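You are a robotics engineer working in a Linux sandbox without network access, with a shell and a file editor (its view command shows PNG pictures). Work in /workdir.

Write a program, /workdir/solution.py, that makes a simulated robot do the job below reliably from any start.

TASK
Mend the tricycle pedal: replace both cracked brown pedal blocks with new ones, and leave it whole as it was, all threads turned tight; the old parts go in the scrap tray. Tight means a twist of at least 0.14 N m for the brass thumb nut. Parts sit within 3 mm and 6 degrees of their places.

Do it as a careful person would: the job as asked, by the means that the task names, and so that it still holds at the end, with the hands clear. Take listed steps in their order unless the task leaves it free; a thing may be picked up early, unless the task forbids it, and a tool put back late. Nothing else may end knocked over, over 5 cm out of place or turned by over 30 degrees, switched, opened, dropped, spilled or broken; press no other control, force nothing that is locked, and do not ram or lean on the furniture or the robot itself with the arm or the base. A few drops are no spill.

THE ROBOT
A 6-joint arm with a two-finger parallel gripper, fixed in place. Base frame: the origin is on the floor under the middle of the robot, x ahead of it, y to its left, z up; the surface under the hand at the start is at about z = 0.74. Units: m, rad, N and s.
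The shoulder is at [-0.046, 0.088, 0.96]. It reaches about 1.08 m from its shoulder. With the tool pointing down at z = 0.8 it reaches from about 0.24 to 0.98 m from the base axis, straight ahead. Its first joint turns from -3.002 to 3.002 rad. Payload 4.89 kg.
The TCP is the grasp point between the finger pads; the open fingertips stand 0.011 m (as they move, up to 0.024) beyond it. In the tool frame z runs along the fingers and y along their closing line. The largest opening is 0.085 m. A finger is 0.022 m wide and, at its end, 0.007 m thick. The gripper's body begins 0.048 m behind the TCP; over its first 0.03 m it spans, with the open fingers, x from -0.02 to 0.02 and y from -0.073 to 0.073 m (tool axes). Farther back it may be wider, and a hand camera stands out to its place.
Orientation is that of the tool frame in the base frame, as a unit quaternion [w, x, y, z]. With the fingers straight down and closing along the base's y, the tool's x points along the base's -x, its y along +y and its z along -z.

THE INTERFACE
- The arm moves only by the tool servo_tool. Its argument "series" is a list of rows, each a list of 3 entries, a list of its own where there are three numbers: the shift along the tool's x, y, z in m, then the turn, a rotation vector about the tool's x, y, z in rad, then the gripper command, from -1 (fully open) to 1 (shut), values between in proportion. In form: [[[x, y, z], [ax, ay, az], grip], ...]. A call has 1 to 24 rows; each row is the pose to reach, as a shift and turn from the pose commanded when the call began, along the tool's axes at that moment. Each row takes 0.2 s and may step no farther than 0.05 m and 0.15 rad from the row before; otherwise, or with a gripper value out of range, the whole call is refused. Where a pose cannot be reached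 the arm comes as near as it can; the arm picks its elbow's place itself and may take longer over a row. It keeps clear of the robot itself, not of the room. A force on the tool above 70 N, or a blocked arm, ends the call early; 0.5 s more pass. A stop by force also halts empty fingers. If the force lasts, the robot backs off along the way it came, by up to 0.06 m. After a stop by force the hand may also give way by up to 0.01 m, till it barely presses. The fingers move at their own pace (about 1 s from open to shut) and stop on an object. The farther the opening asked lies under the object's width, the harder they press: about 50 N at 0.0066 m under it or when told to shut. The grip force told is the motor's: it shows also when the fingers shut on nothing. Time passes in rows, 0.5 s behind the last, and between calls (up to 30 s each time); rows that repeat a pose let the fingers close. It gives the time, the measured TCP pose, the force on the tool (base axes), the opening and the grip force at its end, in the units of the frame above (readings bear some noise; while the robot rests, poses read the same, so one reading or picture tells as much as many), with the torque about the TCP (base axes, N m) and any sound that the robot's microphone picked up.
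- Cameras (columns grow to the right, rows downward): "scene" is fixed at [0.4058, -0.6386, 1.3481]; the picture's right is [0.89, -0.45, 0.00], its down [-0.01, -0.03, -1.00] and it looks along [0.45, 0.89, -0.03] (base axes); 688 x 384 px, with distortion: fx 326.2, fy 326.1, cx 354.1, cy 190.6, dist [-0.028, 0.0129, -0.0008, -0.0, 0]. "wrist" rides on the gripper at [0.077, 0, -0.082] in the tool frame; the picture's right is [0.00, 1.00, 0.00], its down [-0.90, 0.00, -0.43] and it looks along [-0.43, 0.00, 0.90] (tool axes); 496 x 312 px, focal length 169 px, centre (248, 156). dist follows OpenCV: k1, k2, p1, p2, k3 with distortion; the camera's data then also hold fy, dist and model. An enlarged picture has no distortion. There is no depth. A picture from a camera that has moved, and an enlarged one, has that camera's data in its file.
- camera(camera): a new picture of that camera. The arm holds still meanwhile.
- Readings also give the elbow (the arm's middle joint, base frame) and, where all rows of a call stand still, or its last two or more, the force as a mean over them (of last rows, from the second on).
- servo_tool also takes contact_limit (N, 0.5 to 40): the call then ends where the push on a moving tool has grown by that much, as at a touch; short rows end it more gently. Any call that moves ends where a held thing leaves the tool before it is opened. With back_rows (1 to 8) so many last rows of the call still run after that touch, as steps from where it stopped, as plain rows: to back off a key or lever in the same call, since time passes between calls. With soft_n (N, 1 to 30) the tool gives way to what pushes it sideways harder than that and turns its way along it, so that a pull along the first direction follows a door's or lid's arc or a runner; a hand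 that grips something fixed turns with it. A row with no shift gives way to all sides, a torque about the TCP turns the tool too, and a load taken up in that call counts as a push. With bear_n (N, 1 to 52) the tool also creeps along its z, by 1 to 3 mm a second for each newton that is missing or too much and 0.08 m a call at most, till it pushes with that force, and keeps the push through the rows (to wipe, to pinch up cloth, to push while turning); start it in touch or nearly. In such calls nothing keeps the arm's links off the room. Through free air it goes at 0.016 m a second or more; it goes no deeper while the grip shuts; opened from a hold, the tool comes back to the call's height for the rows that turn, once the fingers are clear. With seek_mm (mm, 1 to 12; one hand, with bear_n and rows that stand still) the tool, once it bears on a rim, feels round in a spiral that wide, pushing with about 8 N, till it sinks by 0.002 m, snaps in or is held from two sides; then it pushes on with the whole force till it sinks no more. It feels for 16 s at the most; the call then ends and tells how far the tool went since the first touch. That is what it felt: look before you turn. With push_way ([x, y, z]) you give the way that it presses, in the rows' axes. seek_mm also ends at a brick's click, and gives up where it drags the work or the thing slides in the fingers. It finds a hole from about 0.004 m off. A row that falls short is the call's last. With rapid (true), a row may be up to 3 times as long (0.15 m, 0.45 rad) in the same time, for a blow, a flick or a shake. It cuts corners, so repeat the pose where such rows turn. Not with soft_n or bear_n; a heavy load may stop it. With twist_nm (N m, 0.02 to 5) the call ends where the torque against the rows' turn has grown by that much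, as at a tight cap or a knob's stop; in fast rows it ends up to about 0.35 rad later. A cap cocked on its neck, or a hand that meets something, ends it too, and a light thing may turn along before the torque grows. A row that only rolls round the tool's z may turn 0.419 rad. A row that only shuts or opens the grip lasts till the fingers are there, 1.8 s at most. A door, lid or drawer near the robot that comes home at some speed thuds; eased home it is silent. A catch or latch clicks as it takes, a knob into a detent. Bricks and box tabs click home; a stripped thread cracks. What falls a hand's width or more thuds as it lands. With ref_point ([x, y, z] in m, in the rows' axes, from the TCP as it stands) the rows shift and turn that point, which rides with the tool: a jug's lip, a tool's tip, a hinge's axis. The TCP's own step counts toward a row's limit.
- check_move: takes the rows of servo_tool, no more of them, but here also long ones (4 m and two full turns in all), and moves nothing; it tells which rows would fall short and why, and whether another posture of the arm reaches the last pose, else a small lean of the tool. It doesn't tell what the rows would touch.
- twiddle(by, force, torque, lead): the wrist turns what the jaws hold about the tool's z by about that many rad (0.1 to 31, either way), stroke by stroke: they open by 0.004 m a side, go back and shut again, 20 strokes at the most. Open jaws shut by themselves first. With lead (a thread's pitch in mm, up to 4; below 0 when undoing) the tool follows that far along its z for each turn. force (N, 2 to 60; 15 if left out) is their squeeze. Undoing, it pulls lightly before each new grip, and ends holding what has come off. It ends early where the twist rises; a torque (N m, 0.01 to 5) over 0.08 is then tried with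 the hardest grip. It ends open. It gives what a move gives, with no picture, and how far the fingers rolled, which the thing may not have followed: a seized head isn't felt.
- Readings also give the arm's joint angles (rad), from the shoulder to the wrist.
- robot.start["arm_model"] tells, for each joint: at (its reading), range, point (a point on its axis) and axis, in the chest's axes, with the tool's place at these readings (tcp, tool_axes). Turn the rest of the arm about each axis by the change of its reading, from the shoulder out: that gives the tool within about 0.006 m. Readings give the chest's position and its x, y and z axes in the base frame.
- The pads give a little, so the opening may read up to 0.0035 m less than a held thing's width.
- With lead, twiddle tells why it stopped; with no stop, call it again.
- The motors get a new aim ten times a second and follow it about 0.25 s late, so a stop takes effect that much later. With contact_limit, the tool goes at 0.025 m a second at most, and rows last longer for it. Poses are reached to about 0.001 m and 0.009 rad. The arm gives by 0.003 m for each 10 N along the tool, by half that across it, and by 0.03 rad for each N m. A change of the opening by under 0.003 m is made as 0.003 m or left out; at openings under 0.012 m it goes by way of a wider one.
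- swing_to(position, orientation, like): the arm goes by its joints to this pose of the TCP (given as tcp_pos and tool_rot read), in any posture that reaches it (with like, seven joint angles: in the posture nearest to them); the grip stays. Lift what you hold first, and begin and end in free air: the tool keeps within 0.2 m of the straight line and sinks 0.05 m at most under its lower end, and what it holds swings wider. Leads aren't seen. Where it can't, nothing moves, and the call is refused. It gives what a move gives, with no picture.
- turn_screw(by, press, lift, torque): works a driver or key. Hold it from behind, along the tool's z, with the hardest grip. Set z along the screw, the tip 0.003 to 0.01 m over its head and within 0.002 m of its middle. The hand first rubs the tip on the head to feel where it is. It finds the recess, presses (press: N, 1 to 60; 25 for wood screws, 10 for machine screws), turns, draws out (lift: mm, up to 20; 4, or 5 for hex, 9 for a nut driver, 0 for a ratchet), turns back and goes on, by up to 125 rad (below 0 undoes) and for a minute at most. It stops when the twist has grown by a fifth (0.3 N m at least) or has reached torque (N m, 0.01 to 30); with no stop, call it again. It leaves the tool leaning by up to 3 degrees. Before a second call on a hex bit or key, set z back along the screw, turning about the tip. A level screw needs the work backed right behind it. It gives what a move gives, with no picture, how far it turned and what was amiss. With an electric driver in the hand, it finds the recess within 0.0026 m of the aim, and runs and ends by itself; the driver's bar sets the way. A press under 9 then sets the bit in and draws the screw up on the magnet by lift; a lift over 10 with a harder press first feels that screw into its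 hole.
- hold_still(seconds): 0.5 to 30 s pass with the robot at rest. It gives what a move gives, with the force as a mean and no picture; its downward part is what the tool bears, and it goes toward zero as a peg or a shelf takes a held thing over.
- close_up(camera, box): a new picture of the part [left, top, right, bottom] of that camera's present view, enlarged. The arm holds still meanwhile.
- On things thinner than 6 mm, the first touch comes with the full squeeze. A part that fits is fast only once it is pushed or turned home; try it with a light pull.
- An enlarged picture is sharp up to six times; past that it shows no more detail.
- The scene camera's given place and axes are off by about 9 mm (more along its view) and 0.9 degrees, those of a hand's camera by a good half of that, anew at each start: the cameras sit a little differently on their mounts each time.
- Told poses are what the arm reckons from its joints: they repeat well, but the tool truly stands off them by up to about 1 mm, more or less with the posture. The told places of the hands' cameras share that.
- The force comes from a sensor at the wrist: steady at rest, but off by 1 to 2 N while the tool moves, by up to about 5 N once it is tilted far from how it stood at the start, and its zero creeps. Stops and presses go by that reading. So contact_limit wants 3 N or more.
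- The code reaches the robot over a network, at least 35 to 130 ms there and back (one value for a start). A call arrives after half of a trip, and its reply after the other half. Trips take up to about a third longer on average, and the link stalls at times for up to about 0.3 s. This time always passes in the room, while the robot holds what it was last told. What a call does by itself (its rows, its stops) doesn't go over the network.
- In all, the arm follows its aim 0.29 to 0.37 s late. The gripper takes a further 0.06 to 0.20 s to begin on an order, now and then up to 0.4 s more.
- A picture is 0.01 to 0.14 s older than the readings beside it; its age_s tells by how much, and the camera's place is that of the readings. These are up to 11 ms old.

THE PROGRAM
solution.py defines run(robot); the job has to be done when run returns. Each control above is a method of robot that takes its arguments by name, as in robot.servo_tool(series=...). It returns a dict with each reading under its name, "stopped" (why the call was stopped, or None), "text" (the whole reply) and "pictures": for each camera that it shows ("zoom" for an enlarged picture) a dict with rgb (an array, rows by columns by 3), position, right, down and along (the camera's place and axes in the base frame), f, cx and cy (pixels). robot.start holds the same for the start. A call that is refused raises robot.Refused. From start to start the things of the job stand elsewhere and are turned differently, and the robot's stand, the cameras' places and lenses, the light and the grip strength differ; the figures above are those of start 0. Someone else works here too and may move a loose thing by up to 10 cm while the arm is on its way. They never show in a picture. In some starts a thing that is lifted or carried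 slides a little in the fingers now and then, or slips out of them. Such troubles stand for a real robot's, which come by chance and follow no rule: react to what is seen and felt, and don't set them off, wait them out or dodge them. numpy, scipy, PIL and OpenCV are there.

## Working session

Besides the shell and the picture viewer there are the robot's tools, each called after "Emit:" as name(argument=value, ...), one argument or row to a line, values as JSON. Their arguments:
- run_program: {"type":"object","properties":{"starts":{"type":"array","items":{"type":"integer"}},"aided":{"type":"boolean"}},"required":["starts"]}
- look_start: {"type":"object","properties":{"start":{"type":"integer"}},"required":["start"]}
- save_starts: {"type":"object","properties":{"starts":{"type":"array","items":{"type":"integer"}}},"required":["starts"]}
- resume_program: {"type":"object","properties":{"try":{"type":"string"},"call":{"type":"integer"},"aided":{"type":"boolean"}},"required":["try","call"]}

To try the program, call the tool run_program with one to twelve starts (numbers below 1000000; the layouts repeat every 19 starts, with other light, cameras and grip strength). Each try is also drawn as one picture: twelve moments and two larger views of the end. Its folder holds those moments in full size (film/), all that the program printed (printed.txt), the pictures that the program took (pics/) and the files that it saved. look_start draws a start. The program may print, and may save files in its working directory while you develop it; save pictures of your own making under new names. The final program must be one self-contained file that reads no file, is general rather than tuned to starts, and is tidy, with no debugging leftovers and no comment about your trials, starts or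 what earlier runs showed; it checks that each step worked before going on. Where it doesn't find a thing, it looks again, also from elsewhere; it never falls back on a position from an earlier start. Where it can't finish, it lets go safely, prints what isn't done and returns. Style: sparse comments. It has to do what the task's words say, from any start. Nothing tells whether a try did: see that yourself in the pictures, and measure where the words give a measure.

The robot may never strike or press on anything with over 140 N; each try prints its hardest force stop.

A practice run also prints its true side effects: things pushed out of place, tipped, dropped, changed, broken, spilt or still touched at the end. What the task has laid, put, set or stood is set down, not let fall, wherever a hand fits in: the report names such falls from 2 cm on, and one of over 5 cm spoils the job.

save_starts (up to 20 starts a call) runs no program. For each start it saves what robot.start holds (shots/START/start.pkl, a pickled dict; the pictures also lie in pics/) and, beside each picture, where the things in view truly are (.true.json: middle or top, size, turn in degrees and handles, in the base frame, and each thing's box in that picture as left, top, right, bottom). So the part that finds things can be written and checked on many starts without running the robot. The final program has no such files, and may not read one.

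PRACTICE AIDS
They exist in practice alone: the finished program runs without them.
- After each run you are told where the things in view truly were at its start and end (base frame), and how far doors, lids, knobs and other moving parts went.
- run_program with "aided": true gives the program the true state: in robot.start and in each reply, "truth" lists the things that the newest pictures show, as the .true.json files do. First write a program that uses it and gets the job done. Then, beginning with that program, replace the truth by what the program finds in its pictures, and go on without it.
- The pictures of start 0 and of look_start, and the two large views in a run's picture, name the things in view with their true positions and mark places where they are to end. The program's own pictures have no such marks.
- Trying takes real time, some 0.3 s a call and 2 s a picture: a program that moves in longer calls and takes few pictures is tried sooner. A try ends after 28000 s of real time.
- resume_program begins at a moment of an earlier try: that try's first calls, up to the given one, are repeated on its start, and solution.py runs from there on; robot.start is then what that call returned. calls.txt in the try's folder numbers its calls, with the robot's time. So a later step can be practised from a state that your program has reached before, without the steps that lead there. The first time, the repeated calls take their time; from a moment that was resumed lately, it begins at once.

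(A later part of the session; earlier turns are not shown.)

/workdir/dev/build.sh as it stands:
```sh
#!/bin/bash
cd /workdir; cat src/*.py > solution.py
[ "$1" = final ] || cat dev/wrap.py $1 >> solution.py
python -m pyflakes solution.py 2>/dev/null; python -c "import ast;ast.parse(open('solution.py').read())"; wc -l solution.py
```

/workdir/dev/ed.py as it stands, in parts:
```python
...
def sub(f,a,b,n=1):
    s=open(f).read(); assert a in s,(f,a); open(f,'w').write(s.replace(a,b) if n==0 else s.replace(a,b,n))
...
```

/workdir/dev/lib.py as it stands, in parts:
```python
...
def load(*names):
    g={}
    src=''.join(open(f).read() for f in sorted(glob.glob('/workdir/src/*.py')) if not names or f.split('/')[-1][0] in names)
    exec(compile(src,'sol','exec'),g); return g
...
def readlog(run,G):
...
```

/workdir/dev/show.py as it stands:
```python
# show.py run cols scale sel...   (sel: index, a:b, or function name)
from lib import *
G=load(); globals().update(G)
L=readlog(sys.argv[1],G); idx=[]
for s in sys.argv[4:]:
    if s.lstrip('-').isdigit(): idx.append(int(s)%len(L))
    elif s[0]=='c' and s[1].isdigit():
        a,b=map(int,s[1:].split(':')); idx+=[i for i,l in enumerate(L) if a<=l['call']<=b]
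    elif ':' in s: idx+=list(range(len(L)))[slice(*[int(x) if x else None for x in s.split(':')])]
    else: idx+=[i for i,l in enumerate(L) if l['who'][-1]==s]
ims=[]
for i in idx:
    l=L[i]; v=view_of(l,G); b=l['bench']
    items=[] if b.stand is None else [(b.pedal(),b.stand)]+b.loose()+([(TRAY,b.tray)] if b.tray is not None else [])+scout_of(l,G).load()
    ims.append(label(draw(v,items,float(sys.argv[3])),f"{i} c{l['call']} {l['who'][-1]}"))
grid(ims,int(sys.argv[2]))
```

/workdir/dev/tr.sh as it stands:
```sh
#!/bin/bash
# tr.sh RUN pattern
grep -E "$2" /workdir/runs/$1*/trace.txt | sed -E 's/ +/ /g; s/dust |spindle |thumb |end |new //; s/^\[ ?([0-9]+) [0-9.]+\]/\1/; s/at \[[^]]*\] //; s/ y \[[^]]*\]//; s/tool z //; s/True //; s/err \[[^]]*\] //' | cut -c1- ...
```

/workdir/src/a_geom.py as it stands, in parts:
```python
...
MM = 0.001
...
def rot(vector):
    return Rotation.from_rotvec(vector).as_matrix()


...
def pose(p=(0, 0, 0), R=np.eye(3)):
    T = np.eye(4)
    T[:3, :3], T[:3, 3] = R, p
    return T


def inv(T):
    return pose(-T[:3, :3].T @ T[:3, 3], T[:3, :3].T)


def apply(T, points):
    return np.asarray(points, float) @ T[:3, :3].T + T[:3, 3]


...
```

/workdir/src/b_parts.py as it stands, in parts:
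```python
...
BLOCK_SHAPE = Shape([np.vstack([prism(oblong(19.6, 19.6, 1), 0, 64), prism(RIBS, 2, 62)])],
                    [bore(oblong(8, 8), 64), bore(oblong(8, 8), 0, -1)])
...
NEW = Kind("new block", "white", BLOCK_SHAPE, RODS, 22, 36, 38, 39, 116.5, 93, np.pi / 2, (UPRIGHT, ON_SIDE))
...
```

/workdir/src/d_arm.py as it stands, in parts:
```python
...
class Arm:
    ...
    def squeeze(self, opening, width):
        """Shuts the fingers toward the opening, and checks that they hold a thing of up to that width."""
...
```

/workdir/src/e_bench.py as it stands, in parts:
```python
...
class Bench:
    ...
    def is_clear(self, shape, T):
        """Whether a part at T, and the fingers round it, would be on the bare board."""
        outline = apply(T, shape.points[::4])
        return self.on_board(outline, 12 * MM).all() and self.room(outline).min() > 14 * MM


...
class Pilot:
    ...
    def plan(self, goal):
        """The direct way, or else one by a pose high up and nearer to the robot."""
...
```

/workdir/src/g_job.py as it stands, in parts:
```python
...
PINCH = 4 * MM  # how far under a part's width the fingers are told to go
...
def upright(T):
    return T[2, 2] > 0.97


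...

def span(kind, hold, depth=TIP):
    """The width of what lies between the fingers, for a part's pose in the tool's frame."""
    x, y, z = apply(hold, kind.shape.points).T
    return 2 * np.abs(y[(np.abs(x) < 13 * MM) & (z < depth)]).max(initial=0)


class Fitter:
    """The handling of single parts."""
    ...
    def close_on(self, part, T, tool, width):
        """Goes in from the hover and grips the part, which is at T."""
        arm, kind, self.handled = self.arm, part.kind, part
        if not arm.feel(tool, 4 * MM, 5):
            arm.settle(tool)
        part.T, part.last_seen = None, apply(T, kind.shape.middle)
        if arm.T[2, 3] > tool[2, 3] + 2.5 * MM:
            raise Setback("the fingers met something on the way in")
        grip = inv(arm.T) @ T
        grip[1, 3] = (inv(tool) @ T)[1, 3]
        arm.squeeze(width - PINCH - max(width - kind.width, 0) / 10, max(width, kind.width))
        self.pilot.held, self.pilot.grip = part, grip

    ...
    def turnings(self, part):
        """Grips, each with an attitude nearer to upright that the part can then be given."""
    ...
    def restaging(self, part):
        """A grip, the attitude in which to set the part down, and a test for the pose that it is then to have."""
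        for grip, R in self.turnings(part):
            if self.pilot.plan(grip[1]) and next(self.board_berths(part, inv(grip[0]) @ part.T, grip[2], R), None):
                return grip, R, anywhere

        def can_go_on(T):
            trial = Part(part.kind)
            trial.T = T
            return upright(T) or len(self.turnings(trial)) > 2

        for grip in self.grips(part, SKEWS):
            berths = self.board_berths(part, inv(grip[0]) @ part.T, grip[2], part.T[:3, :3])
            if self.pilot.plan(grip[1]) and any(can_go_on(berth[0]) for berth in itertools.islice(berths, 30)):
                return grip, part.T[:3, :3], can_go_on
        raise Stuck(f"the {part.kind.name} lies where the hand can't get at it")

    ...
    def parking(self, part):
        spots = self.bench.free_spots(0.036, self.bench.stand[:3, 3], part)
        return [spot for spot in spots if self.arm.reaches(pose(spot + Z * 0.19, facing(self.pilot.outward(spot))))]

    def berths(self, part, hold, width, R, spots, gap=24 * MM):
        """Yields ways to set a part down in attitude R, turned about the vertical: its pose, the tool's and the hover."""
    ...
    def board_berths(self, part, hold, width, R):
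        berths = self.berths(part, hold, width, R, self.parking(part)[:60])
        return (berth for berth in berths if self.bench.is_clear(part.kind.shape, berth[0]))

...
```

```bash
cd /workdir && for s in 31 34; do echo "--- $s"; dev/tr.sh 030_start$s "Trying|tighten|strokes|sits_on|REMEAS|heard: [a-zA-Z]*[^e] |cpu" 150; done; ls runs/030_start31
```

```text
--- 31
74 . servo_tool stopped: None heard: pop [0.2222 0.6484 0.9122] [ 0.1 0.4 -0.2] 0.0221
379 sits_on block -0.032 0.0 0.81 tilt 0.0 true tilt 0
423 sits_on block 0.032 0.0 0.82 tilt 0.0 true tilt 0
Trying again: nothing between the fingers
484 sits_on plate 0.0 0.0 0.78 tilt 0.0 true tilt 0
579 tighten [(0.19, True, -0.58, -0.13), (0.22, True, -0.86, -0.1)] 0.8911
579 strokes 9
586 sits_on nut -0.032 0.8 0.67 tilt 0.0 true tilt 0
Trying again: nothing between the fingers
785 tighten [(0.19, True, -0.83, -0.09), (0.22, True, -0.81, -0.13)] 0.8922
785 strokes 9
792 sits_on nut 0.032 0.0 0.67 tilt 0.0 true tilt 0
844 sits_on bush 0.0 0.0 0.58 tilt 0.0 true tilt 0
867 . servo_tool stopped: None heard: snap [0.2224 0.6475 0.8981] [-1.1 -2.4 11.9] 0.0216
876 sits_on cap 0.0 0.0 0.91 tilt 0.0 true tilt 0
881 cpu 50 pictures 102
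--- 34
72 . servo_tool stopped: None heard: pop [0.1864 0.6832 0.9132] [-0.8 0.2 0. ] 0.022
397 sits_on block -0.032 0.0 0.85 tilt 0.0 true tilt 0
Trying again: nothing between the fingers
450 sits_on block 0.032 0.0 0.78 tilt 0.0 true tilt 0
Trying again: nothing between the fingers
511 sits_on plate 0.0 0.0 0.76 tilt 0.0 true tilt 0
605 tighten [(0.19, True, -0.56, -0.06), (0.22, True, -0.78, -0.14)] 0.8929
605 strokes 9
612 sits_on nut -0.032 0.0 0.65 tilt 0.0 true tilt 0
701 tighten [(0.19, True, -0.84, -0.1), (0.22, True, -0.93, -0.14)] 0.8924
701 strokes 9
708 sits_on nut 0.032 0.0 0.63 tilt 0.0 true tilt 0
736 sits_on bush 0.0 0.0 0.6 tilt 0.0 true tilt 0
789 . servo_tool stopped: stopped in row 16: the force on the tool changed by as much heard: snap [0.1862 0.6823 0.9003] [-0.7 1.6 1.8] 0.022
797 sits_on cap 0.0 0.0 0.94 tilt 0.0 true tilt 0
802 cpu 39 pictures 88
calls.txt
film
film.png
log.pkl
pics
printed.txt
solution.py
trace.txt
```

View /workdir/runs/030_start31/film.png

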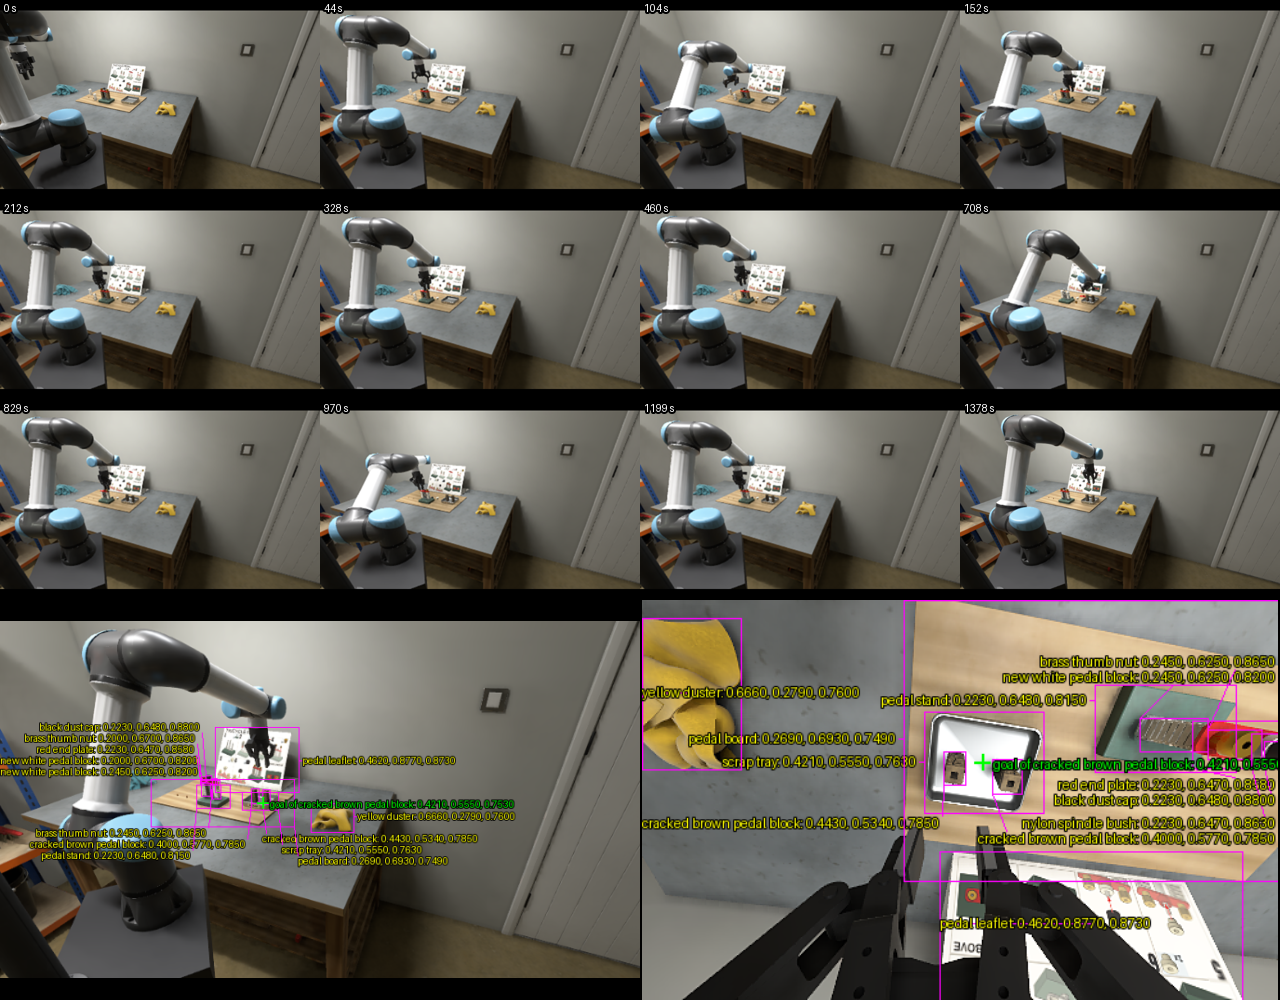

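```bash
cd /workdir && dev/build.sh dev/e15.py
```

```text
1910 solution.py
```

Emit:
run_program(
  starts=[1,4,7],
  aided=true,
)

```text
start 1: the program ran to its end; ended at 1562 s after 953 calls; force stops 0; side effects: none; picture: runs/031_start1/film.png
truly, at the start (base frame, m): new white pedal block middle [0.578, -0.638, 0.781], turned -136.0 degrees; new white pedal block middle [0.625, -0.531, 0.781], turned -97.0 degrees; red end plate middle [0.45, -0.615, 0.858], turned -180.0 degrees; brass thumb nut middle [0.482, -0.615, 0.865], turned -180.0 degrees; brass thumb nut middle [0.418, -0.615, 0.865], turned -180.0 degrees; black dust cap middle [0.45, -0.615, 0.88], turned 180.0 degrees; cracked brown pedal block middle [0.482, -0.615, 0.82], turned 180.0 degrees; cracked brown pedal block middle [0.418, -0.615, 0.82], turned 180.0 degrees; scrap tray top [0.245, -0.69, 0.753], turned 180.0 degrees; yellow duster middle [-0.124, -0.668, 0.76], its own corners [[-0.093, -0.725, 0.741], [-0.17, -0.764, 0.741], [-0.098, -0.672, 0.787], [-0.05, -0.61, 0.741]], 21% lying open; scrap tray middle [0.245, -0.69, 0.763], turned 180.0 degrees
truly, at the end (base frame, m): new white pedal block middle [0.578, -0.638, 0.781], turned -136.0 degrees; new white pedal block middle [0.557, -0.589, 0.781], turned 18.0 degrees; red end plate middle [0.451, -0.754, 0.755], turned -6.0 degrees; brass thumb nut middle [0.562, -0.727, 0.759], turned -124.0 degrees; black dust cap middle [0.451, -0.694, 0.757], turned -113.0 degrees; cracked brown pedal block middle [0.482, -0.615, 0.82], turned -180.0 degrees; cracked brown pedal block middle [0.418, -0.615, 0.82], turned -180.0 degrees; scrap tray top [0.245, -0.69, 0.753], turned -180.0 degrees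; pedal stand middle [0.45, -0.615, 0.815], turned -180.0 degrees; pedal board middle [0.45, -0.68, 0.749], turned -180.0 degrees; scrap tray middle [0.245, -0.69, 0.763], turned -180.0 degrees; pedal leaflet middle [0.45, -0.94, 0.873], turned 180.0 degrees
Trying again: nothing between the fingers
Trying again: nothing between the fingers
Trying again: nothing between the fingers
Trying again: the fingers sit badly on the part
Trying again: nothing between the fingers
[ 953 1561.5] cpu 136 pictures 149

start 4: the program ran to its end; ended at 1665 s after 992 calls; force stops 0; side effects: none; picture: runs/031_start4/film.png
truly, at the start (base frame, m): new white pedal block middle [0.69, 0.582, 0.781], turned 125.0 degrees; new white pedal block middle [0.639, 0.477, 0.781], turned -11.0 degrees; red end plate middle [0.615, 0.35, 0.858], turned -90.0 degrees; nylon spindle bush middle [0.615, 0.35, 0.863], turned -90.0 degrees; brass thumb nut middle [0.615, 0.382, 0.865], turned -90.0 degrees; brass thumb nut middle [0.615, 0.318, 0.865], turned -90.0 degrees; black dust cap middle [0.615, 0.35, 0.88], turned -90.0 degrees; cracked brown pedal block middle [0.615, 0.382, 0.82], turned -90.0 degrees; cracked brown pedal block middle [0.615, 0.318, 0.82], turned -90.0 degrees; scrap tray top [0.69, 0.145, 0.753], turned -90.0 degrees; pedal stand middle [0.615, 0.35, 0.815], turned -90.0 degrees; scrap tray middle [0.69, 0.145, 0.763], turned -90.0 degrees; pedal board middle [0.68, 0.35, 0.749], turned -90.0 degrees
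truly, at the end (base frame, m): new white pedal block middle [0.799, 0.384, 0.775], turned -116.0 degrees; new white pedal block middle [0.639, 0.477, 0.781], turned -11.0 degrees; red end plate middle [0.793, 0.336, 0.761], turned 60.0 degrees; nylon spindle bush middle [0.693, 0.291, 0.757], turned -46.0 degrees; brass thumb nut middle [0.694, 0.411, 0.759], turned -26.0 degrees; brass thumb nut middle [0.617, 0.247, 0.759], turned -77.0 degrees; black dust cap middle [0.694, 0.351, 0.757], turned 0.0 degrees; cracked brown pedal block middle [0.615, 0.382, 0.82], turned -90.0 degrees; cracked brown pedal block middle [0.615, 0.318, 0.82], turned -90.0 degrees; scrap tray top [0.69, 0.145, 0.753], turned -90.0 degrees; pedal board middle [0.68, 0.35, 0.749], turned -90.0 degrees; pedal leaflet middle [0.948, 0.423, 0.873], turned -89.0 degrees; pedal stand middle [0.615, 0.35, 0.815], turned -90.0 degrees; scrap tray middle [0.69, 0.145, 0.763], turned -90.0 degrees
Trying again: nothing between the fingers
Trying again: nothing between the fingers
Trying again: nothing between the fingers
Trying again: nothing between the fingers
Trying again: nothing between the fingers
Trying again: nothing between the fingers
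Trying again: nothing between the fingers
Trying again: nothing between the fingers
Trying again: nothing between the fingers
Trying again: nothing between the fingers
STUCK end plate too many setbacks
STUCK new block the new block isn't in sight
[ 992 1664.8] cpu 175 pictures 178

start 7: the program ran to its end; ended at 2619 s after 1601 calls; force stops 0; side effects: pedal block is still touched; picture: runs/031_start7/film.png
truly, at the start (base frame, m): new white pedal block middle [0.175, 0.868, 0.781], turned -179.0 degrees; new white pedal block middle [0.123, 0.727, 0.781], turned 173.0 degrees; red end plate middle [0.293, 0.647, 0.858], turned -45.0 degrees; nylon spindle bush middle [0.293, 0.647, 0.863], turned -45.0 degrees; brass thumb nut middle [0.271, 0.67, 0.865], turned -45.0 degrees; brass thumb nut middle [0.316, 0.624, 0.865], turned -45.0 degrees; black dust cap middle [0.293, 0.647, 0.88], turned -45.0 degrees; cracked brown pedal block middle [0.271, 0.67, 0.82], turned -45.0 degrees; cracked brown pedal block middle [0.316, 0.624, 0.82], turned -45.0 degrees; scrap tray top [0.491, 0.555, 0.753], turned -45.0 degrees
truly, at the end (base frame, m): new white pedal block middle [0.175, 0.868, 0.781], turned -179.0 degrees; new white pedal block middle [0.336, 0.523, 0.83], turned -24.0 degrees; red end plate middle [0.211, 0.735, 0.755], turned 66.0 degrees; nylon spindle bush middle [0.391, 0.66, 0.757], turned 0.0 degrees; brass thumb nut middle [0.368, 0.576, 0.759], turned -34.0 degrees; black dust cap middle [0.348, 0.703, 0.757], turned 45.0 degrees; cracked brown pedal block middle [0.271, 0.67, 0.82], turned -45.0 degrees; cracked brown pedal block middle [0.316, 0.625, 0.82], turned -45.0 degrees; scrap tray top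 [0.491, 0.555, 0.753], turned -45.0 degrees; pedal stand middle [0.293, 0.647, 0.815], turned -45.0 degrees; scrap tray middle [0.491, 0.555, 0.763], turned -45.0 degrees; pedal board middle [0.339, 0.693, 0.749], turned -45.0 degrees; pedal leaflet middle [0.523, 0.877, 0.873], turned -45.0 degrees
 line 606, in follow
    if not self.run_through(rows + [poses[-1]]):
           ~~~~~~~~~~~~~~~~^^^^^^^^^^^^^^^^^^^^
  File "solution.py", line 593, in run_through
    self.servo([np.r_[T[:3, 3], rotvec(T[:3, :3])] for T in steps], **options)
    ~~~~~~~~~~^^^^^^^^^^^^^^^^^^^^^^^^^^^^^^^^^^^^^^^^^^^^^^^^^^^^^^^^^^^^^^^^
  File "solution.py", line 587, in servo
    self.note(self.robot.servo_tool(series=series, **options))
              ~~~~~~~~~~~~~~~~~~~~~^^^^^^^^^^^^^^^^^^^^^^^^^^
  File "solution.py", line 1808, in call
    if STATE['call'] > 1600: raise KeyError('dev limit')
                             ^^^^^^^^^^^^^^^^^^^^^^^^^^^
KeyError: 'dev limit'
[1601 2617.9] cpu 218 pictures 262
```

```bash
cd /workdir && for s in 4; do echo "--- $s"; dev/tr.sh 031_start$s "Trying|DROP|STUCK|identify|pick|set_down|truth|==|refine" 130 | sed -n '18,120p'; done
```

```text
--- 4
321 refine plate tilt 0.0 true tilt 0 0.79
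334 DROP plate 0.3 0.15
351 identify plate [0.746 0.393 0.755] tilt 0.0 true tilt 0 0.84
351 pick plate [ 0. 0. -1.] width 22
355 refine plate tilt 0.0 true tilt 0 0.82
369 DROP plate 0.9 0.14
386 identify plate [0.583 0.235 0.755] tilt 0.0 true tilt 0 0.85
386 pick plate [ 0. 0. -1.] width 22
390 refine plate tilt 0.0 true tilt 0 0.82
403 DROP plate 1.05 0.1
418 identify plate [0.765 0.349 0.755] tilt 104.7 true tilt 104 0.71
418 == restage plate
418 pick plate [ 0. 0. -1.] width 18
422 refine plate tilt 104.7 true tilt 104 0.75
Trying again: nothing between the fingers
446 identify plate [0.765 0.347 0.755] tilt 104.1 true tilt 104 0.76
446 == restage plate
446 pick plate [ 0. 0. -1.] width 18
452 refine plate tilt 104.1 true tilt 104 0.84
Trying again: nothing between the fingers
480 identify plate [0.768 0.344 0.755] tilt 104.1 true tilt 104 0.75
480 == restage plate
480 pick plate [ 0.14 0.26 -0.96] width 19
485 refine plate tilt 104.1 true tilt 104 0.8
Trying again: nothing between the fingers
509 identify plate [0.771 0.344 0.755] tilt 104.2 true tilt 104 0.76
509 == restage plate
509 pick plate [-0.13 -0.26 -0.96] width 19
516 refine plate tilt 104.2 true tilt 104 0.8
Trying again: nothing between the fingers
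541 identify plate [0.773 0.343 0.755] tilt 104.5 true tilt 104 0.75
541 == restage plate
541 pick plate [ 0. 0. -1.] width 18
545 refine plate tilt 104.5 true tilt 104 0.77
Trying again: nothing between the fingers
569 identify plate [0.776 0.342 0.755] tilt 104.1 true tilt 104 0.75
569 == restage plate
569 pick plate [ 0. 0. -1.] width 18
575 refine plate tilt 104.1 true tilt 104 0.82
Trying again: nothing between the fingers
603 identify plate [0.778 0.341 0.755] tilt 103.8 true tilt 104 0.75
603 == restage plate
603 pick plate [ 0.15 0.26 -0.96] width 19
608 refine plate tilt 103.8 true tilt 104 0.81
Trying again: nothing between the fingers
632 identify plate [0.78 0.339 0.755] tilt 104.2 true tilt 104 0.76
632 == restage plate
632 pick plate [ 0.14 0.26 -0.96] width 19
639 refine plate tilt 104.2 true tilt 104 0.82
Trying again: nothing between the fingers
664 identify plate [0.783 0.338 0.755] tilt 104.3 true tilt 104 0.77
664 == restage plate
664 pick plate [ 0. 0. -1.] width 18
668 refine plate tilt 104.3 true tilt 104 0.76
Trying again: nothing between the fingers
692 identify plate [0.786 0.337 0.755] tilt 104.2 true tilt 104 0.77
692 == restage plate
692 pick plate [ 0. 0. -1.] width 18
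698 refine plate tilt 104.2 true tilt 104 0.81
Trying again: nothing between the fingers
STUCK plate too many setbacks
706 truth [('red plate', [0.788, 0.337, 0.761], 104)]
706 pick block [ 0. 0. -1.] width 22
712 refine block tilt 0.0 true tilt 0 0.72
724 DROP block 1.05 0.06
741 identify block [0.756 0.378 0.759] tilt 90.0 true tilt 90 0.76
741 == restage block
741 pick block [ 0. 0. -1.] width 22
745 refine block tilt 90.0 true tilt 90 0.7
770 refine block tilt 90.0 true tilt 90 0.78
770 set_down [ 0. 0.01 -1. ] tilt 90.0 true tilt 90
782 identify block [0.755 0.364 0.759] tilt 90.0 true tilt 90 0.78
782 == restage block
782 pick block [-0.12 -0.47 -0.88] width 22
789 refine block tilt 90.0 true tilt 90 0.74
811 refine block tilt 0.0 true tilt 0 0.82
811 set_down [ 0.87 0.13 -0.48] tilt 0.0 true tilt 0
824 identify block [0.596 0.463 0.759] tilt 0.0 true tilt 0 0.77
824 pick block [ 0. 0. -1.] width 22
827 refine block tilt 0.0 true tilt 0 0.72
840 DROP block 0.3 0.15
857 identify block [0.799 0.389 0.759] False None 0.37
860 identify block [0.623 0.363 0.759] False None 0.22
874 identify block [0.802 0.389 0.759] False None 0.36
878 identify block [0.6 0.346 0.759] False None 0.0
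882 identify block [0.643 0.346 0.759] False None 0.0
891 identify block [0.631 0.344 0.759] False None 0.1
900 identify block [0.799 0.41 0.759] False None 0.39
902 identify block [0.618 0.366 0.759] False None 0.22
906 identify block [0.577 0.825 0.759] False None 0.0
912 identify block [0.667 0.428 0.759] False None 0.0
915 identify block [0.723 0.459 0.759] False None 0.0
917 identify block [0.722 0.558 0.759] False None 0.0
922 identify block [0.647 0.357 0.759] False None 0.0
927 identify block [0.606 0.323 0.759] False None 0.0
930 identify block [0.702 0.035 0.759] False None 0.0
934 identify block [0.692 0.32 0.759] False None 0.01
955 identify block [0.658 0.328 0.759] False None 0.04
958 identify block [0.66 0.43 0.759] False None 0.0
971 identify block [0.779 0.407 0.759] False None 0.35
974 identify block [0.321 0.372 0.759] False None 0.0
976 identify block [0.615 0.385 0.759] False None 0.15
981 identify block [0.33 0.838 0.759] False None 0.0
```

```bash
cd /workdir && for s in 1 7; do echo "--- $s"; dev/tr.sh 031_start$s "Trying|DROP|STUCK|identify|pick|set_down|truth|==" 100 | sed -n '10,200p' | awk '{printf "%s | ", $0} END {print ""}' | sed -E 's/true tilt/tt/g; s/identify/id/g; s/Trying again: /TA /g' | cut -c1-6500; done
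```

```text
--- 1
199 set_down [ 0. -0. -1.] tilt 0.0 tt 0 | 199 == lay_aside nut | 288 set_down [ 0. -0.01 -1. ] tilt 0.0 tt 0 | 301 DROP plate 1.05 0.06 | 318 id plate [ 0.438 -0.751 0.756] tilt 0.0 tt 0 0.83 | 318 pick plate [ 0. 0. -1.] width 22 | 333 DROP plate 0.3 0.15 | 350 id plate [ 0.488 -0.735 0.756] tilt 0.0 tt 0 0.82 | 350 pick plate [ 0. 0. -1.] width 22 | TA nothing between the fingers | 384 id plate [ 0.521 -0.746 0.756] tilt 0.0 tt 0 0.79 | 384 pick plate [ 0. 0. -1.] width 22 | 400 DROP plate 0.9 0.14 | 417 id plate [ 0.303 -0.582 0.756] tilt 0.0 tt 0 0.81 | 417 pick plate [ 0. 0. -1.] width 22 | 434 DROP plate 1.05 0.1 | 451 id plate [ 0.516 -0.763 0.756] tilt 104.2 tt 104 0.75 | 451 == restage plate | 451 pick plate [ 0. 0. -1.] width 18 | TA nothing between the fingers | 481 id plate [ 0.517 -0.766 0.756] tilt 104.3 tt 104 0.76 | 481 == restage plate | 481 pick plate [ 0. 0. -1.] width 18 | TA the fingers sit badly on the part | 513 id plate [ 0.517 -0.767 0.756] tilt 89.9 tt 90 0.81 | 513 == restage plate | 513 pick plate [ 0.28 0.08 -0.96] width 13 | 539 set_down [-0.29 0.03 -0.96] tilt 89.9 tt 90 | 554 id plate [ 0.42 -0.744 0.756] tilt 90.3 tt 90 0.77 | 554 == restage plate | 554 pick plate [ 0. 0. -1.] width 13 | 578 set_down [ 0.03 0.27 -0.96] tilt 74.5 tt 0 | 593 id plate [ 0.417 -0.755 0.756] tilt 0.0 tt 0 0.83 | 593 pick plate [ 0. 0. -1.] width 22 | 617 set_down [-0. 0. -1.] tilt 0.0 tt 0 | 617 pick block [ 0. 0. -1.] width 22 | 631 DROP block 1.05 0.06 | 648 id block [ 0.291 -0.568 0.761] tilt 90.0 tt 90 0.74 | 648 == restage block | 648 pick block [-0.54 -0.46 -0.7 ] width 22 | 675 set_down [ 0.22 -0.67 -0.71] tilt 0.0 tt 0 | 688 id block [ 0.563 -0.597 0.761] tilt 0.0 tt 0 0.81 | 688 pick block [ 0. 0. -1.] width 22 | 703 DROP block 0.3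 0.15 | 720 id block [ 0.613 -0.535 0.761] tilt 90.0 tt 90 0.71 | 720 == restage block | 720 pick block [ 0.03 -0.71 -0.7 ] width 22 | TA nothing between the fingers | 752 id block [ 0.654 -0.485 0.761] tilt 90.0 tt 90 0.63 | 752 == restage block | 752 pick block [-0.44 -0.56 -0.7 ] width 22 | 778 set_down [ 0.35 -0.61 -0.71] tilt 0.0 tt 180 | 790 id block [ 0.562 -0.596 0.761] tilt 0.0 tt 180 0.78 | 790 pick block [ 0. 0. -1.] width 22 | 804 DROP block 0.9 0.14 | 820 id block [ 0.596 -0.564 0.761] tilt 90.0 tt 90 0.65 | 820 == restage block | 820 pick block [-0.39 -0.59 -0.7 ] width 22 | 846 set_down [ 0.14 -0.69 -0.71] tilt 0.0 tt 180 | 859 id block [ 0.562 -0.596 0.761] tilt 0.0 tt 180 0.75 | 859 pick block [ 0. 0. -1.] width 22 | 875 DROP block 1.05 0.1 | 891 id block [ 0.604 -0.571 0.761] tilt 90.0 tt 90 0.66 | 891 == restage block | 891 pick block [-0.32 -0.63 -0.7 ] width 22 | 917 set_down [ 0.22 -0.67 -0.71] tilt 0.0 tt 180 | 930 id block [ 0.562 -0.596 0.761] tilt 0.0 tt 180 0.79 | 930 pick block [ 0. 0. -1.] width 22 | 952 set_down [-0. -0.01 -1. ] tilt 0.0 tt 180 | 
--- 7
283 set_down [ 0. 0.01 -1. ] tilt 0.0 tt 0 | 296 DROP plate 1.05 0.06 | 313 id plate [0.212 0.75 0.756] tilt 7.4 tt 7 0.84 | 313 pick plate [ 0. 0. -1.] width 26 | TA nothing between the fingers | 341 id plate [0.212 0.75 0.756] tilt 7.4 tt 7 0.85 | 341 pick plate [ 0. 0. -1.] width 26 | TA nothing between the fingers | 374 id plate [0.212 0.75 0.756] tilt 7.4 tt 7 0.83 | 374 pick plate [ 0. 0. -1.] width 49 | TA nothing between the fingers | 399 id plate [0.212 0.751 0.756] tilt 7.5 tt 7 0.84 | 399 pick plate [ 0. 0. -1.] width 49 | TA nothing between the fingers | 426 id plate [0.212 0.75 0.756] tilt 172.6 tt 7 0.78 | 426 == restage plate | 426 pick plate [ 0. 0. -1.] width 26 | 452 set_down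 [ 0. -0. -1.] tilt 172.6 tt 0 | 467 id plate [0.392 0.743 0.756] tilt 0.0 tt 0 0.83 | 467 pick plate [ 0. 0. -1.] width 22 | 484 DROP plate 0.3 0.15 | 501 id plate [0.357 0.763 0.756] tilt 0.0 tt 0 0.83 | 501 pick plate [ 0. 0. -1.] width 22 | 518 DROP plate 0.9 0.14 | 534 id plate [0.211 0.738 0.756] tilt 0.0 tt 0 0.85 | 534 pick plate [ 0. 0. -1.] width 22 | 550 DROP plate 1.05 0.1 | 567 id plate [0.155 0.774 0.756] tilt 180.0 tt 180 0.82 | 567 == restage plate | 567 pick plate [ 0. 0. -1.] width 26 | TA the fingers met something on the way in | 590 id plate [0.156 0.773 0.756] tilt 180.0 tt 180 0.82 | 590 == restage plate | 590 pick plate [ 0. 0. -1.] width 26 | TA the fingers met something on the way in | 618 id plate [0.155 0.773 0.756] tilt 180.0 tt 180 0.82 | 618 == restage plate | 618 pick plate [ 0.01 0.3 -0.96] width 26 | TA the fingers met something on the way in | 641 id plate [0.156 0.773 0.756] tilt 180.0 tt 180 0.82 | 641 == restage plate | 641 pick plate [-0.01 -0.3 -0.96] width 26 | 668 set_down [ 0.12 -0.27 -0.95] tilt 180.0 tt 180 | 683 id plate [0.392 0.743 0.756] tilt 180.0 tt 180 0.86 | 683 == restage plate | 683 pick plate [-0.29 0.74 -0.61] width 26 | 709 set_down [ 0.74 0.29 -0.61] tilt 74.5 tt 0 | 724 id plate [0.181 0.708 0.756] tilt 0.0 tt 0 0.85 | 724 pick plate [ 0. 0. -1.] width 22 | 748 set_down [-0. 0. -1.] tilt 0.0 tt 0 | 748 pick block [ 0. 0. -1.] width 22 | 763 DROP block 1.05 0.06 | 778 id block [0.412 0.719 0.76 ] tilt 90.0 tt 90 0.84 | 778 == restage block | 778 pick block [ 0.26 -0.4 -0.88] width 22 | 808 set_down [ 0.18 0.86 -0.48] tilt 0.0 tt 180 | 818 id block [0.351 0.541 0.76 ] tilt 0.0 tt 180 0.8 | 818 pick block [ 0. 0. -1.] width 22 | 832 DROP block 0.3 0.15 | 848 id block [0.455 0.754 0.76 ] tilt 90.9 tt 90 0.79 | 848 ==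 restage block | 848 pick block [ 0. 0. -1.] width 23 | 873 set_down [-0. 0. -1.] tilt 90.9 tt 90 | 887 id block [0.336 0.524 0.76 ] tilt 90.0 tt 90 0.78 | 887 == restage block | 887 pick block [ 0. 0. -1.] width 22 | 914 set_down [ 0. -0. -1.] tilt 90.0 tt 90 | 928 id block [0.337 0.524 0.76 ] tilt 90.0 tt 90 0.75 | 928 == restage block | 928 pick block [ 0. 0. -1.] width 22 | 955 set_down [ 0. 0. -1.] tilt 90.0 tt 90 | 969 id block [0.336 0.524 0.76 ] tilt 90.0 tt 90 0.79 | 969 == restage block | 969 pick block [ 0. 0. -1.] width 22 | 996 set_down [-0. 0. -1.] tilt 90.0 tt 90 | 1010 id block [0.337 0.524 0.76 ] tilt 90.0 tt 90 0.81 | 1010 == restage block | 1010 pick block [ 0. 0. -1.] width 22 | 1037 set_down [ 0. 0. -1.] tilt 90.0 tt 90 | 1051 id block [0.337 0.523 0.76 ] tilt 90.0 tt 90 0.8 | 1051 == restage block | 1051 pick block [ 0. 0. -1.] width 22 | 1078 set_down [-0.01 -0. -1. ] tilt 90.0 tt 90 | 1092 id block [0.337 0.524 0.76 ] tilt 90.0 tt 90 0.81 | 1092 == restage block | 1092 pick block [ 0. 0. -1.] width 22 | 1119 set_down [-0. 0. -1.] tilt 90.0 tt 90 | 1133 id block [0.337 0.524 0.76 ] tilt 90.0 tt 90 0.8 | 1133 == restage block | 1133 pick block [ 0. 0. -1.] width 22 | 1160 set_down [-0. 0. -1.] tilt 90.0 tt 90 | 1174 id block [0.337 0.524 0.76 ] tilt 90.0 tt 90 0.8 | 1174 == restage block | 1174 pick block [ 0. 0. -1.] width 22 | 1201 set_down [ 0. -0.01 -1. ] tilt 90.0 tt 90 | 1215 id block [0.337 0.523 0.76 ] tilt 90.0 tt 90 0.79 | 1215 == restage block | 1215 pick block [ 0. 0. -1.] width 22 | 1242 set_down [ 0.01 0. -1. ] tilt 90.0 tt 90 | TA no good hold on the block | 1259 id block [0.337 0.523 0.76 ] tilt 90.0 tt 90 0.79 | 1259 == restage block | 1259 pick block [ 0. 0. -1.] width 22 | 1286 set_down [ 0. 0. -1.] tilt 90.0 tt 90 | 1300 id block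 [0.337 0.524 0.76 ] tilt 90.0 tt 90 0.8 | 1300 == restage block | 1300 pick block [ 0. 0. -1.] width 22 | 1327 set_down [ 0. -0. -1.] tilt 90.0 tt 90 | 1341 id block [0.336 0.524 0.76 ] tilt 90.0 tt 90 0.78 | 1341 == restage block | 1341 pick block [ 0. 0. -1.] width 22 | 1368 set_down [ 0. 0. -1.] tilt 90.0 tt 90 | 1382 id block [0.337 0.524 0.76 ] tilt 90.0 tt 90 0.82 | 1382 == restage block | 1382 pick block [ 0. 0. -1.] width 22 | 1409 set_down [-0. -0. -1.] tilt 90.0 tt 90 | 1423 id block [0.337 0.524 0.76 ] tilt 90.0 tt 90 0.81 | 1423 == restage block | 1423 pick block [ 0. 0. -1.] width 22 | 1450 set_down [-0.01 -0. -1. ] tilt 90.0 tt 90 | 1464 id block [0.337 0.523 0.76 ] tilt 90.0 tt 90 0.78 | 1464 == restage block | 1464 pick block [ 0. 0. -1.] width 22 | 1491 set_down [-0. 0. -1.] tilt 90.0 tt 90 | 1505 id block [0.337 0.525 0.76 ] tilt 90.0 tt 90 0.77 | 1505 == restage block | 1505 pick block [ 0. 0. -1.] width 22 | 1532 set_down [-0. -0. -1.] tilt 90.0 tt 90 | 1546 id block [0.338 0.524 0.76 ] tilt 90.0 tt 90 0.79 | 1546 == restage block | 1546 pick block [ 0. 0. -1.] width 22 | 1573 set_down [-0. 0. -1.] tilt 90.0 tt 90 | 1587 id block [0.336 0.524 0.76 ] tilt 90.0 tt 90 0.78 | 1587 == restage block | 1587 pick block [ 0. 0. -1.] width 22 | 
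```

```bash
cd /workdir && cat dev/lib.py | head -70; cat dev/ed.py; ls dev
```

```text
import glob, pickle, json, sys
import numpy as np
np.set_printoptions(precision=4,suppress=True,linewidth=170)
def load(*names):
    g={}
    src=''.join(open(f).read() for f in sorted(glob.glob('/workdir/src/*.py')) if not names or f.split('/')[-1][0] in names)
    exec(compile(src,'sol','exec'),g); return g
def draw(view,items,scale=2,screens=()):
    import cv2
    im=cv2.resize(view.rgb[:,:,::-1].clip(0,255).astype(np.uint8),None,fx=scale,fy=scale,interpolation=cv2.INTER_CUBIC)
    for k,(sh,T) in enumerate(items):
        _,px,_,_=view.edges(sh,T,screens)
        for p in px: cv2.circle(im,tuple(((p+0.5)*scale*8-4).astype(int).tolist()),5,[(255,255,0),(255,0,255),(0,255,0)][k%3],-1,cv2.LINE_AA,3)
    return im
def grid(ims,w,out='/workdir/dev/m.png'):
    import cv2
    H=max(i.shape[0] for i in ims); W=max(i.shape[1] for i in ims); L=[]
    for i in ims:
        c=np.zeros((H,W,3),np.uint8); c[:i.shape[0],:i.shape[1]]=i; L.append(c)
    while len(L)%w: L.append(np.zeros_like(L[0]))
    cv2.imwrite(out,np.vstack([np.hstack(L[i:i+w]) for i in range(0,len(L),w)]))
def picfile(p):
    import cv2
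    d=json.load(open(p[:-4]+'.json')); d['rgb']=cv2.imread(p)[:,:,::-1].copy(); return d
def readlog(run,G):
    import cv2
    f=glob.glob(f'/workdir/runs/{run}*/log.pkl')[0]
    L=pickle.load(open(f,'rb'))
    kinds={G[k].name:G[k] for k in ('NEW','OLD','PLATE','NUT','BUSH','CAP')}
    for l in L:
        l['pic']['rgb']=cv2.imdecode(l['png'],1)[:,:,::-1].copy()
        b=G['Bench'](); b.stand=l['stand']; b.tray=l['tray']
        if l['board'][0] is not None: b.set_board(*l['board'])
        for n,post,T in l['parts']:
            p=G['Part'](kinds[n],post); p.T=T; b.parts.append(p)
        l['bench']=b
    return L
def view_of(l,G,mount=None):
    return G['View'](l['pic'],l['mount'] if mount is None else mount,[(G['hand_shape'](round(l['width'],3)),l['T'])])
def scout_of(l,G):
    class O: pass
    s=G['Scout'].__new__(G['Scout']); s.bench=l['bench']; s.wood=l['wood']; s.mount=l['mount']
    s.arm=O(); s.arm.T=l['T']; s.arm.width=l['width']; s.pilot=O(); s.pilot.grip=l['grip']; s.pilot.held=None if l['held'] is None else l['bench'].parts[l['held']]
    return s
def label(im,t):
    import cv2
    cv2.putText(im,t,(3,14),0,0.45,(0,255,255),1); return im
B='/workdir/src/b_parts.py'; A='/workdir/src/a_geom.py'; C='/workdir/src/c_view.py'; D='/workdir/src/d_arm.py'; E_='/workdir/src/e_bench.py'; F='/workdir/src/f_scout.py'; J='/workdir/src/g_job.py'; W='/workdir/dev/wrap.py'
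def sub(f,a,b,n=1):
    s=open(f).read(); assert a in s,(f,a); open(f,'w').write(s.replace(a,b) if n==0 else s.replace(a,b,n))
def between(f,a,b,new):
    s=open(f).read(); i=s.index(a); j=s.index(b,i+1) if b else len(s); open(f,'w').write(s[:i]+new+s[j:])
all_scene_0.png
all_scene_12.png
all_scene_18.png
all_scene_6.png
all_wrist_0.png
all_wrist_12.png
base0.py
build.sh
e1.py
e10.py
e11.py
e12.py
e13.py
e14.py
e15.py
e16.py
e2.py
e3.py
e4.py
e5.py
e6.py
e7.py
e8.py
e9.py
ed.py
hd.py
lib.py
m.png
m4.pkl
mont.py
p1.py
p10.py
p11.py
p12.py
p13.py
p14.py
p2.py
p3.py
p4.py
p5.py
p6.py
p7.py
p8.py
p9.py
sheet.py
show.py
t.py
t1.py
t10.py
t11.py
t12.py
t13.py
t14.py
t15.py
t16.py
t17.py
t18.py
t19.py
t2.py
t20.py
t21.py
t22.py
t23.py
t24.py
t25.py
t26.py
t3.py
t4.py
t5.py
t6.py
t7.py
t8.py
t9.py
tr.sh
wrap.py
```

```bash
cd /workdir && cat dev/t26.py | head -40; python dev/show.py 031_start7 3 1 c880:935 2>&1 | tail -3
```

```text
from lib import *
G=load(); globals().update(G)
class R: pass
r=R(); r.start=pickle.load(open('/workdir/shots/10/start.pkl','rb'))
f=Fitter(r); arm=f.arm
L=readlog('029_start10',G); l=L[-1]; b=l['bench']; b.seen,b.cluttered=l['cells']
f.bench=f.pilot.bench=b; arm.T=l['T']
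p=[p for p in b.parts if p.kind is NEW and p.T is not None][0]
T=p.T; mid=apply(T,NEW.shape.middle); print(mid, np.degrees(bearing(T[:3,2])), b.board[:3,3],b.board_half, len(list(f.grips(p,SKEWS))))
relief=b.relief(2*MM,p)
pts=np.vstack([apply(U,s.points) for s,U in b.things(p)]); tree=cKDTree(pts)
import time
b.seen[:]=b.relief(6*MM).under(b.cells)<b.level+MM
sp=f.parking(p); print(len(sp))
def n(T):
    t=Part(NEW); t.T=T; return len(f.turnings(t))
for g in f.grips(p,SKEWS):
    t0=time.time(); B=list(f.board_berths(p,inv(g[0])@T,g[2],T[:3,:3]))
    print(g[0][:3,2].round(2),g[0][:3,0].round(2),len(B),[n(x[0]) for x in B[:30]],time.time()-t0)
```

View /workdir/dev/m.png

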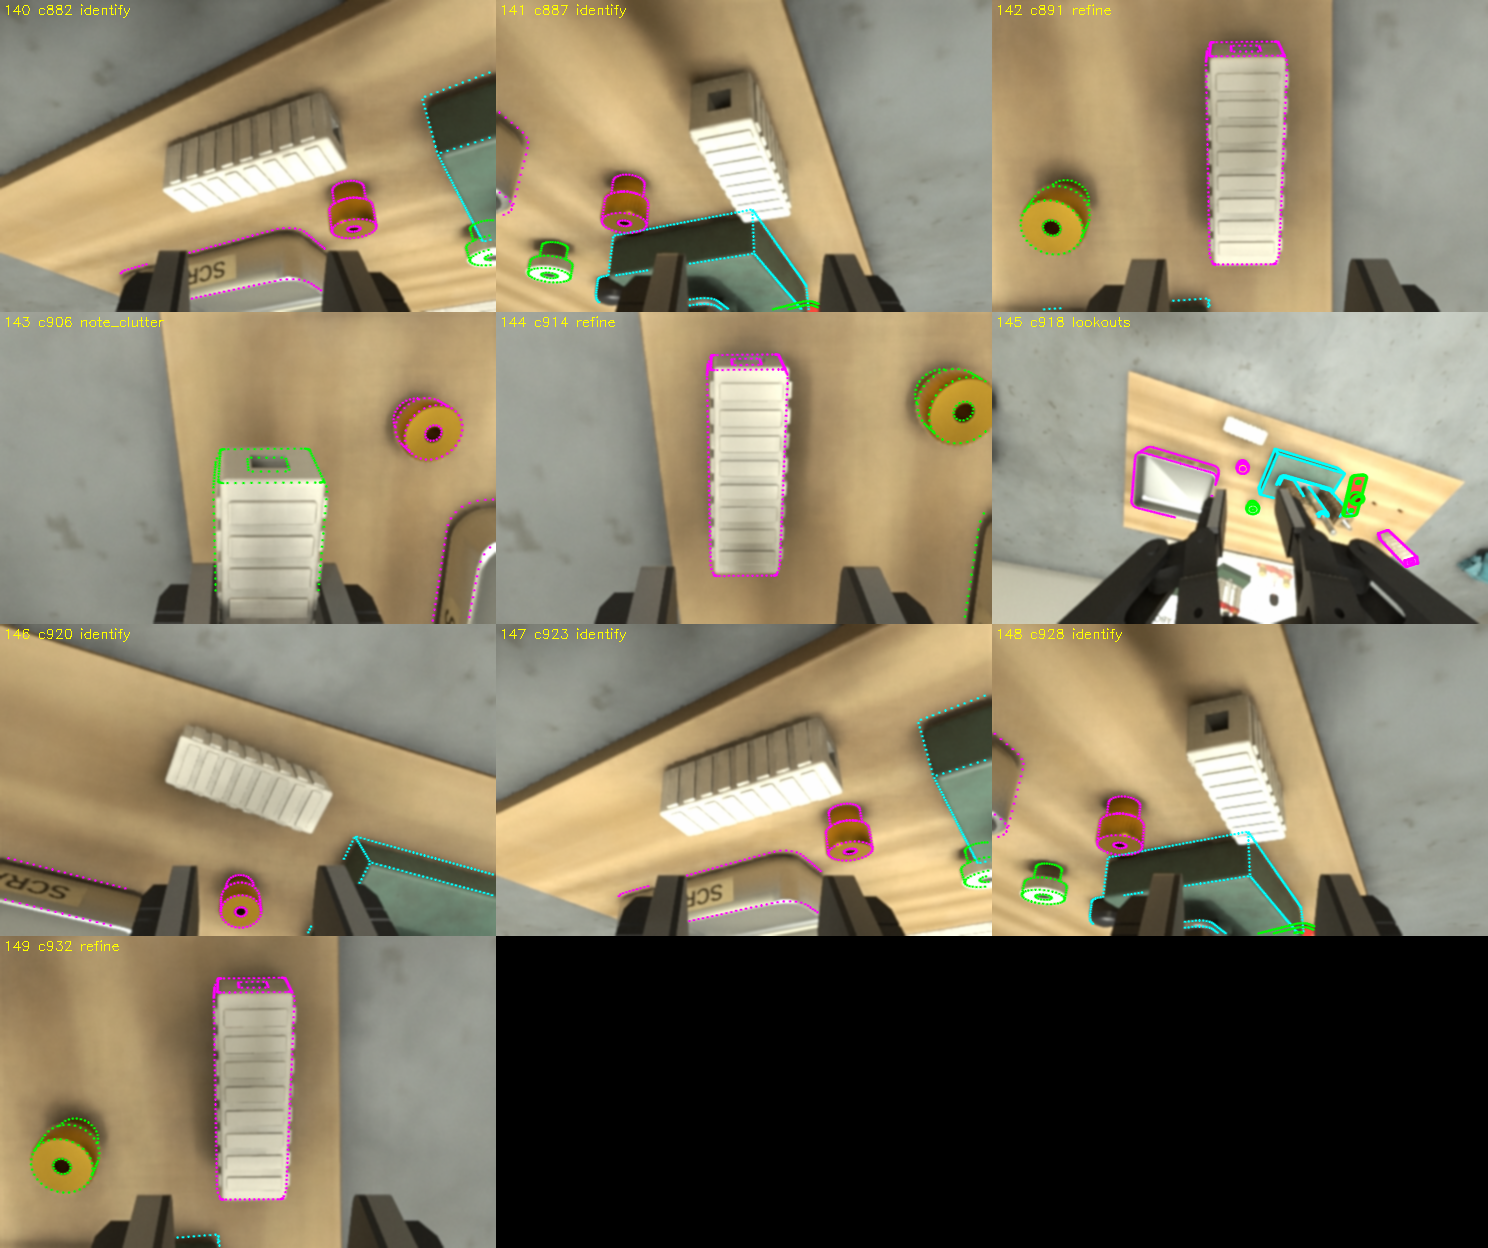

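```bash
cd /workdir/dev && ls ../shots | tr '\n' ' '; cat > t27.py <<'E'
from lib import *
import time
G=load(); globals().update(G)
class R: pass
r=R(); r.start=pickle.load(open('/workdir/shots/7/start.pkl','rb'))
f=Fitter(r); arm=f.arm
L=readlog('031_start7',G); l=[l for l in L if l['call']==932][0]; b=l['bench']; b.seen,b.cluttered=l['cells']
f.bench=f.pilot.bench=b; arm.T=l['T']
p=b.parts[2]
print([(q.kind.name,None if q.T is None else q.T[:3,3].round(3)) for q in b.parts])
T=p.T; print('seen',b.seen.mean(),'clut',b.cluttered.mean())
sp=f.parking(p); print('spots',len(sp))
for grip,R in f.turnings(p):
    hold=inv(grip[0])@p.T
    B=list(f.berths(p,hold,grip[2],R,sp[:60])); B2=list(f.berths(p,hold,grip[2],R,sp))
    print(grip[0][:3,2].round(2), bool(f.pilot.plan(grip[1])), len(B), sum(b.is_clear(NEW.shape,x[0]) for x in B), len(B2), sum(b.is_clear(NEW.shape,x[0]) for x in B2))
import cv2
n=len(np.arange(-b.board_half[0],b.board_half[0],4*MM))
im=np.dstack([b.seen.reshape(-1,n)*200,b.seen.reshape(-1,n)*200,b.cluttered.reshape(-1,n)*255]).astype(np.uint8)
for s in sp:
    x,y,_=apply(inv(b.board),s); im[int((y+b.board_half[1])/0.004),int((x+b.board_half[0])/0.004)]=(0,0,0)
cv2.imwrite('m.png',cv2.resize(im[::-1],None,fx=5,fy=5,interpolation=0))
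E
python t27.py
```

```text
0 1 10 11 12 13 14 15 16 17 18 2 3 4 5 6 7 8 9 [('old block', None), ('old block', None), ('new block', array([0.357, 0.499, 0.76 ])), ('new block', array([0.175, 0.868, 0.749])), ('end plate', array([0.211, 0.736, 0.749])), ('thumb nut', array([0.307, 0.746, 0.749])), ('thumb nut', array([0.368, 0.576, 0.749])), ('spindle bush', array([0.391, 0.66 , 0.749])), ('dust cap', array([0.348, 0.703, 0.749]))]
seen 0.6501247097273587 clut 0.0293282876064333
spots 138
```

View /workdir/dev/m.png

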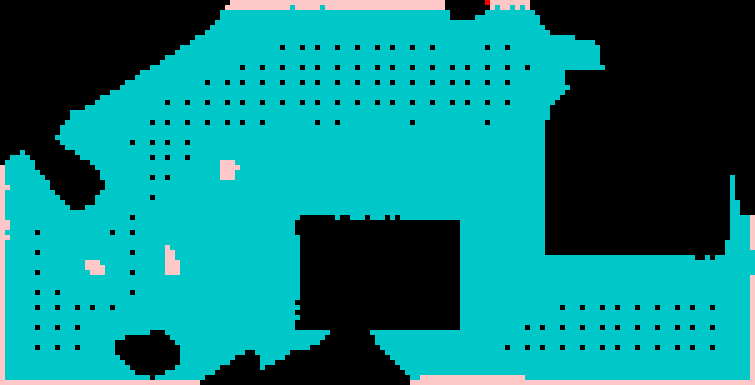

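```bash
cd /workdir/dev && cat > p15.py <<'E'
from ed import *
sub(J,'''        arm.squeeze(width - PINCH - max(width - kind.width, 0) / 10, max(width, kind.width))
''','''        core = min(width, kind.height if abs(grip[1, 2]) > 0.8 else kind.width)  # once it has settled in the fingers
        arm.squeeze(core - PINCH - max(core - kind.width, 0) / 10, max(width, kind.width))
''')
sub(J,'''def span(kind''','''def twins(kind, T):
    """The poses that look alike: a lying block may be stood on either end."""
    flipped = T @ pose(Z * kind.height, rot(X * np.pi))
    return [T, flipped] if kind.shape is BLOCK_SHAPE and not upright(T) else [T]


def span(kind''')
sub(J,'''        for grip, R in self.turnings(part):
            if self.pilot.plan(grip[1]) and next(self.board_berths(part, inv(grip[0]) @ part.T, grip[2], R), None):
                return grip, R, anywhere
''','''        for T in twins(part.kind, part.T):
            part.T = T
            for grip, R in self.turnings(part):
                if self.pilot.plan(grip[1]) and next(self.board_berths(part, inv(grip[0]) @ T, grip[2], R), None):
                    return grip, R, anywhere
''')
E
python p15.py; sed -i 's/^for grip,R in f.turnings(p):/print(f.restaging(p)[0][0][:3,2])\nfor grip,R in f.turnings(p):/' t27.py; python t27.py
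```

```text
[('old block', None), ('old block', None), ('new block', array([0.357, 0.499, 0.76 ])), ('new block', array([0.175, 0.868, 0.749])), ('end plate', array([0.211, 0.736, 0.749])), ('thumb nut', array([0.307, 0.746, 0.749])), ('thumb nut', array([0.368, 0.576, 0.749])), ('spindle bush', array([0.391, 0.66 , 0.749])), ('dust cap', array([0.348, 0.703, 0.749]))]
seen 0.6501247097273587 clut 0.0293282876064333
spots 138
[-0.4546  0.5459 -0.7038]
[-0.45  0.55 -0.7 ] True 325 309 888 853
[-0.45  0.55 -0.7 ] True 320 303 879 837
[-0.51  0.61 -0.61] True 421 403 1073 1026
[-0.39  0.47 -0.8 ] True 259 246 608 581
[-0.39  0.47 -0.8 ] True 174 165 520 496
[-0.56  0.67 -0.48] True 511 494 1294 1243
[-0.31  0.37 -0.88] True 196 188 469 448
[-0.31  0.37 -0.88] True 60 52 267 253
```

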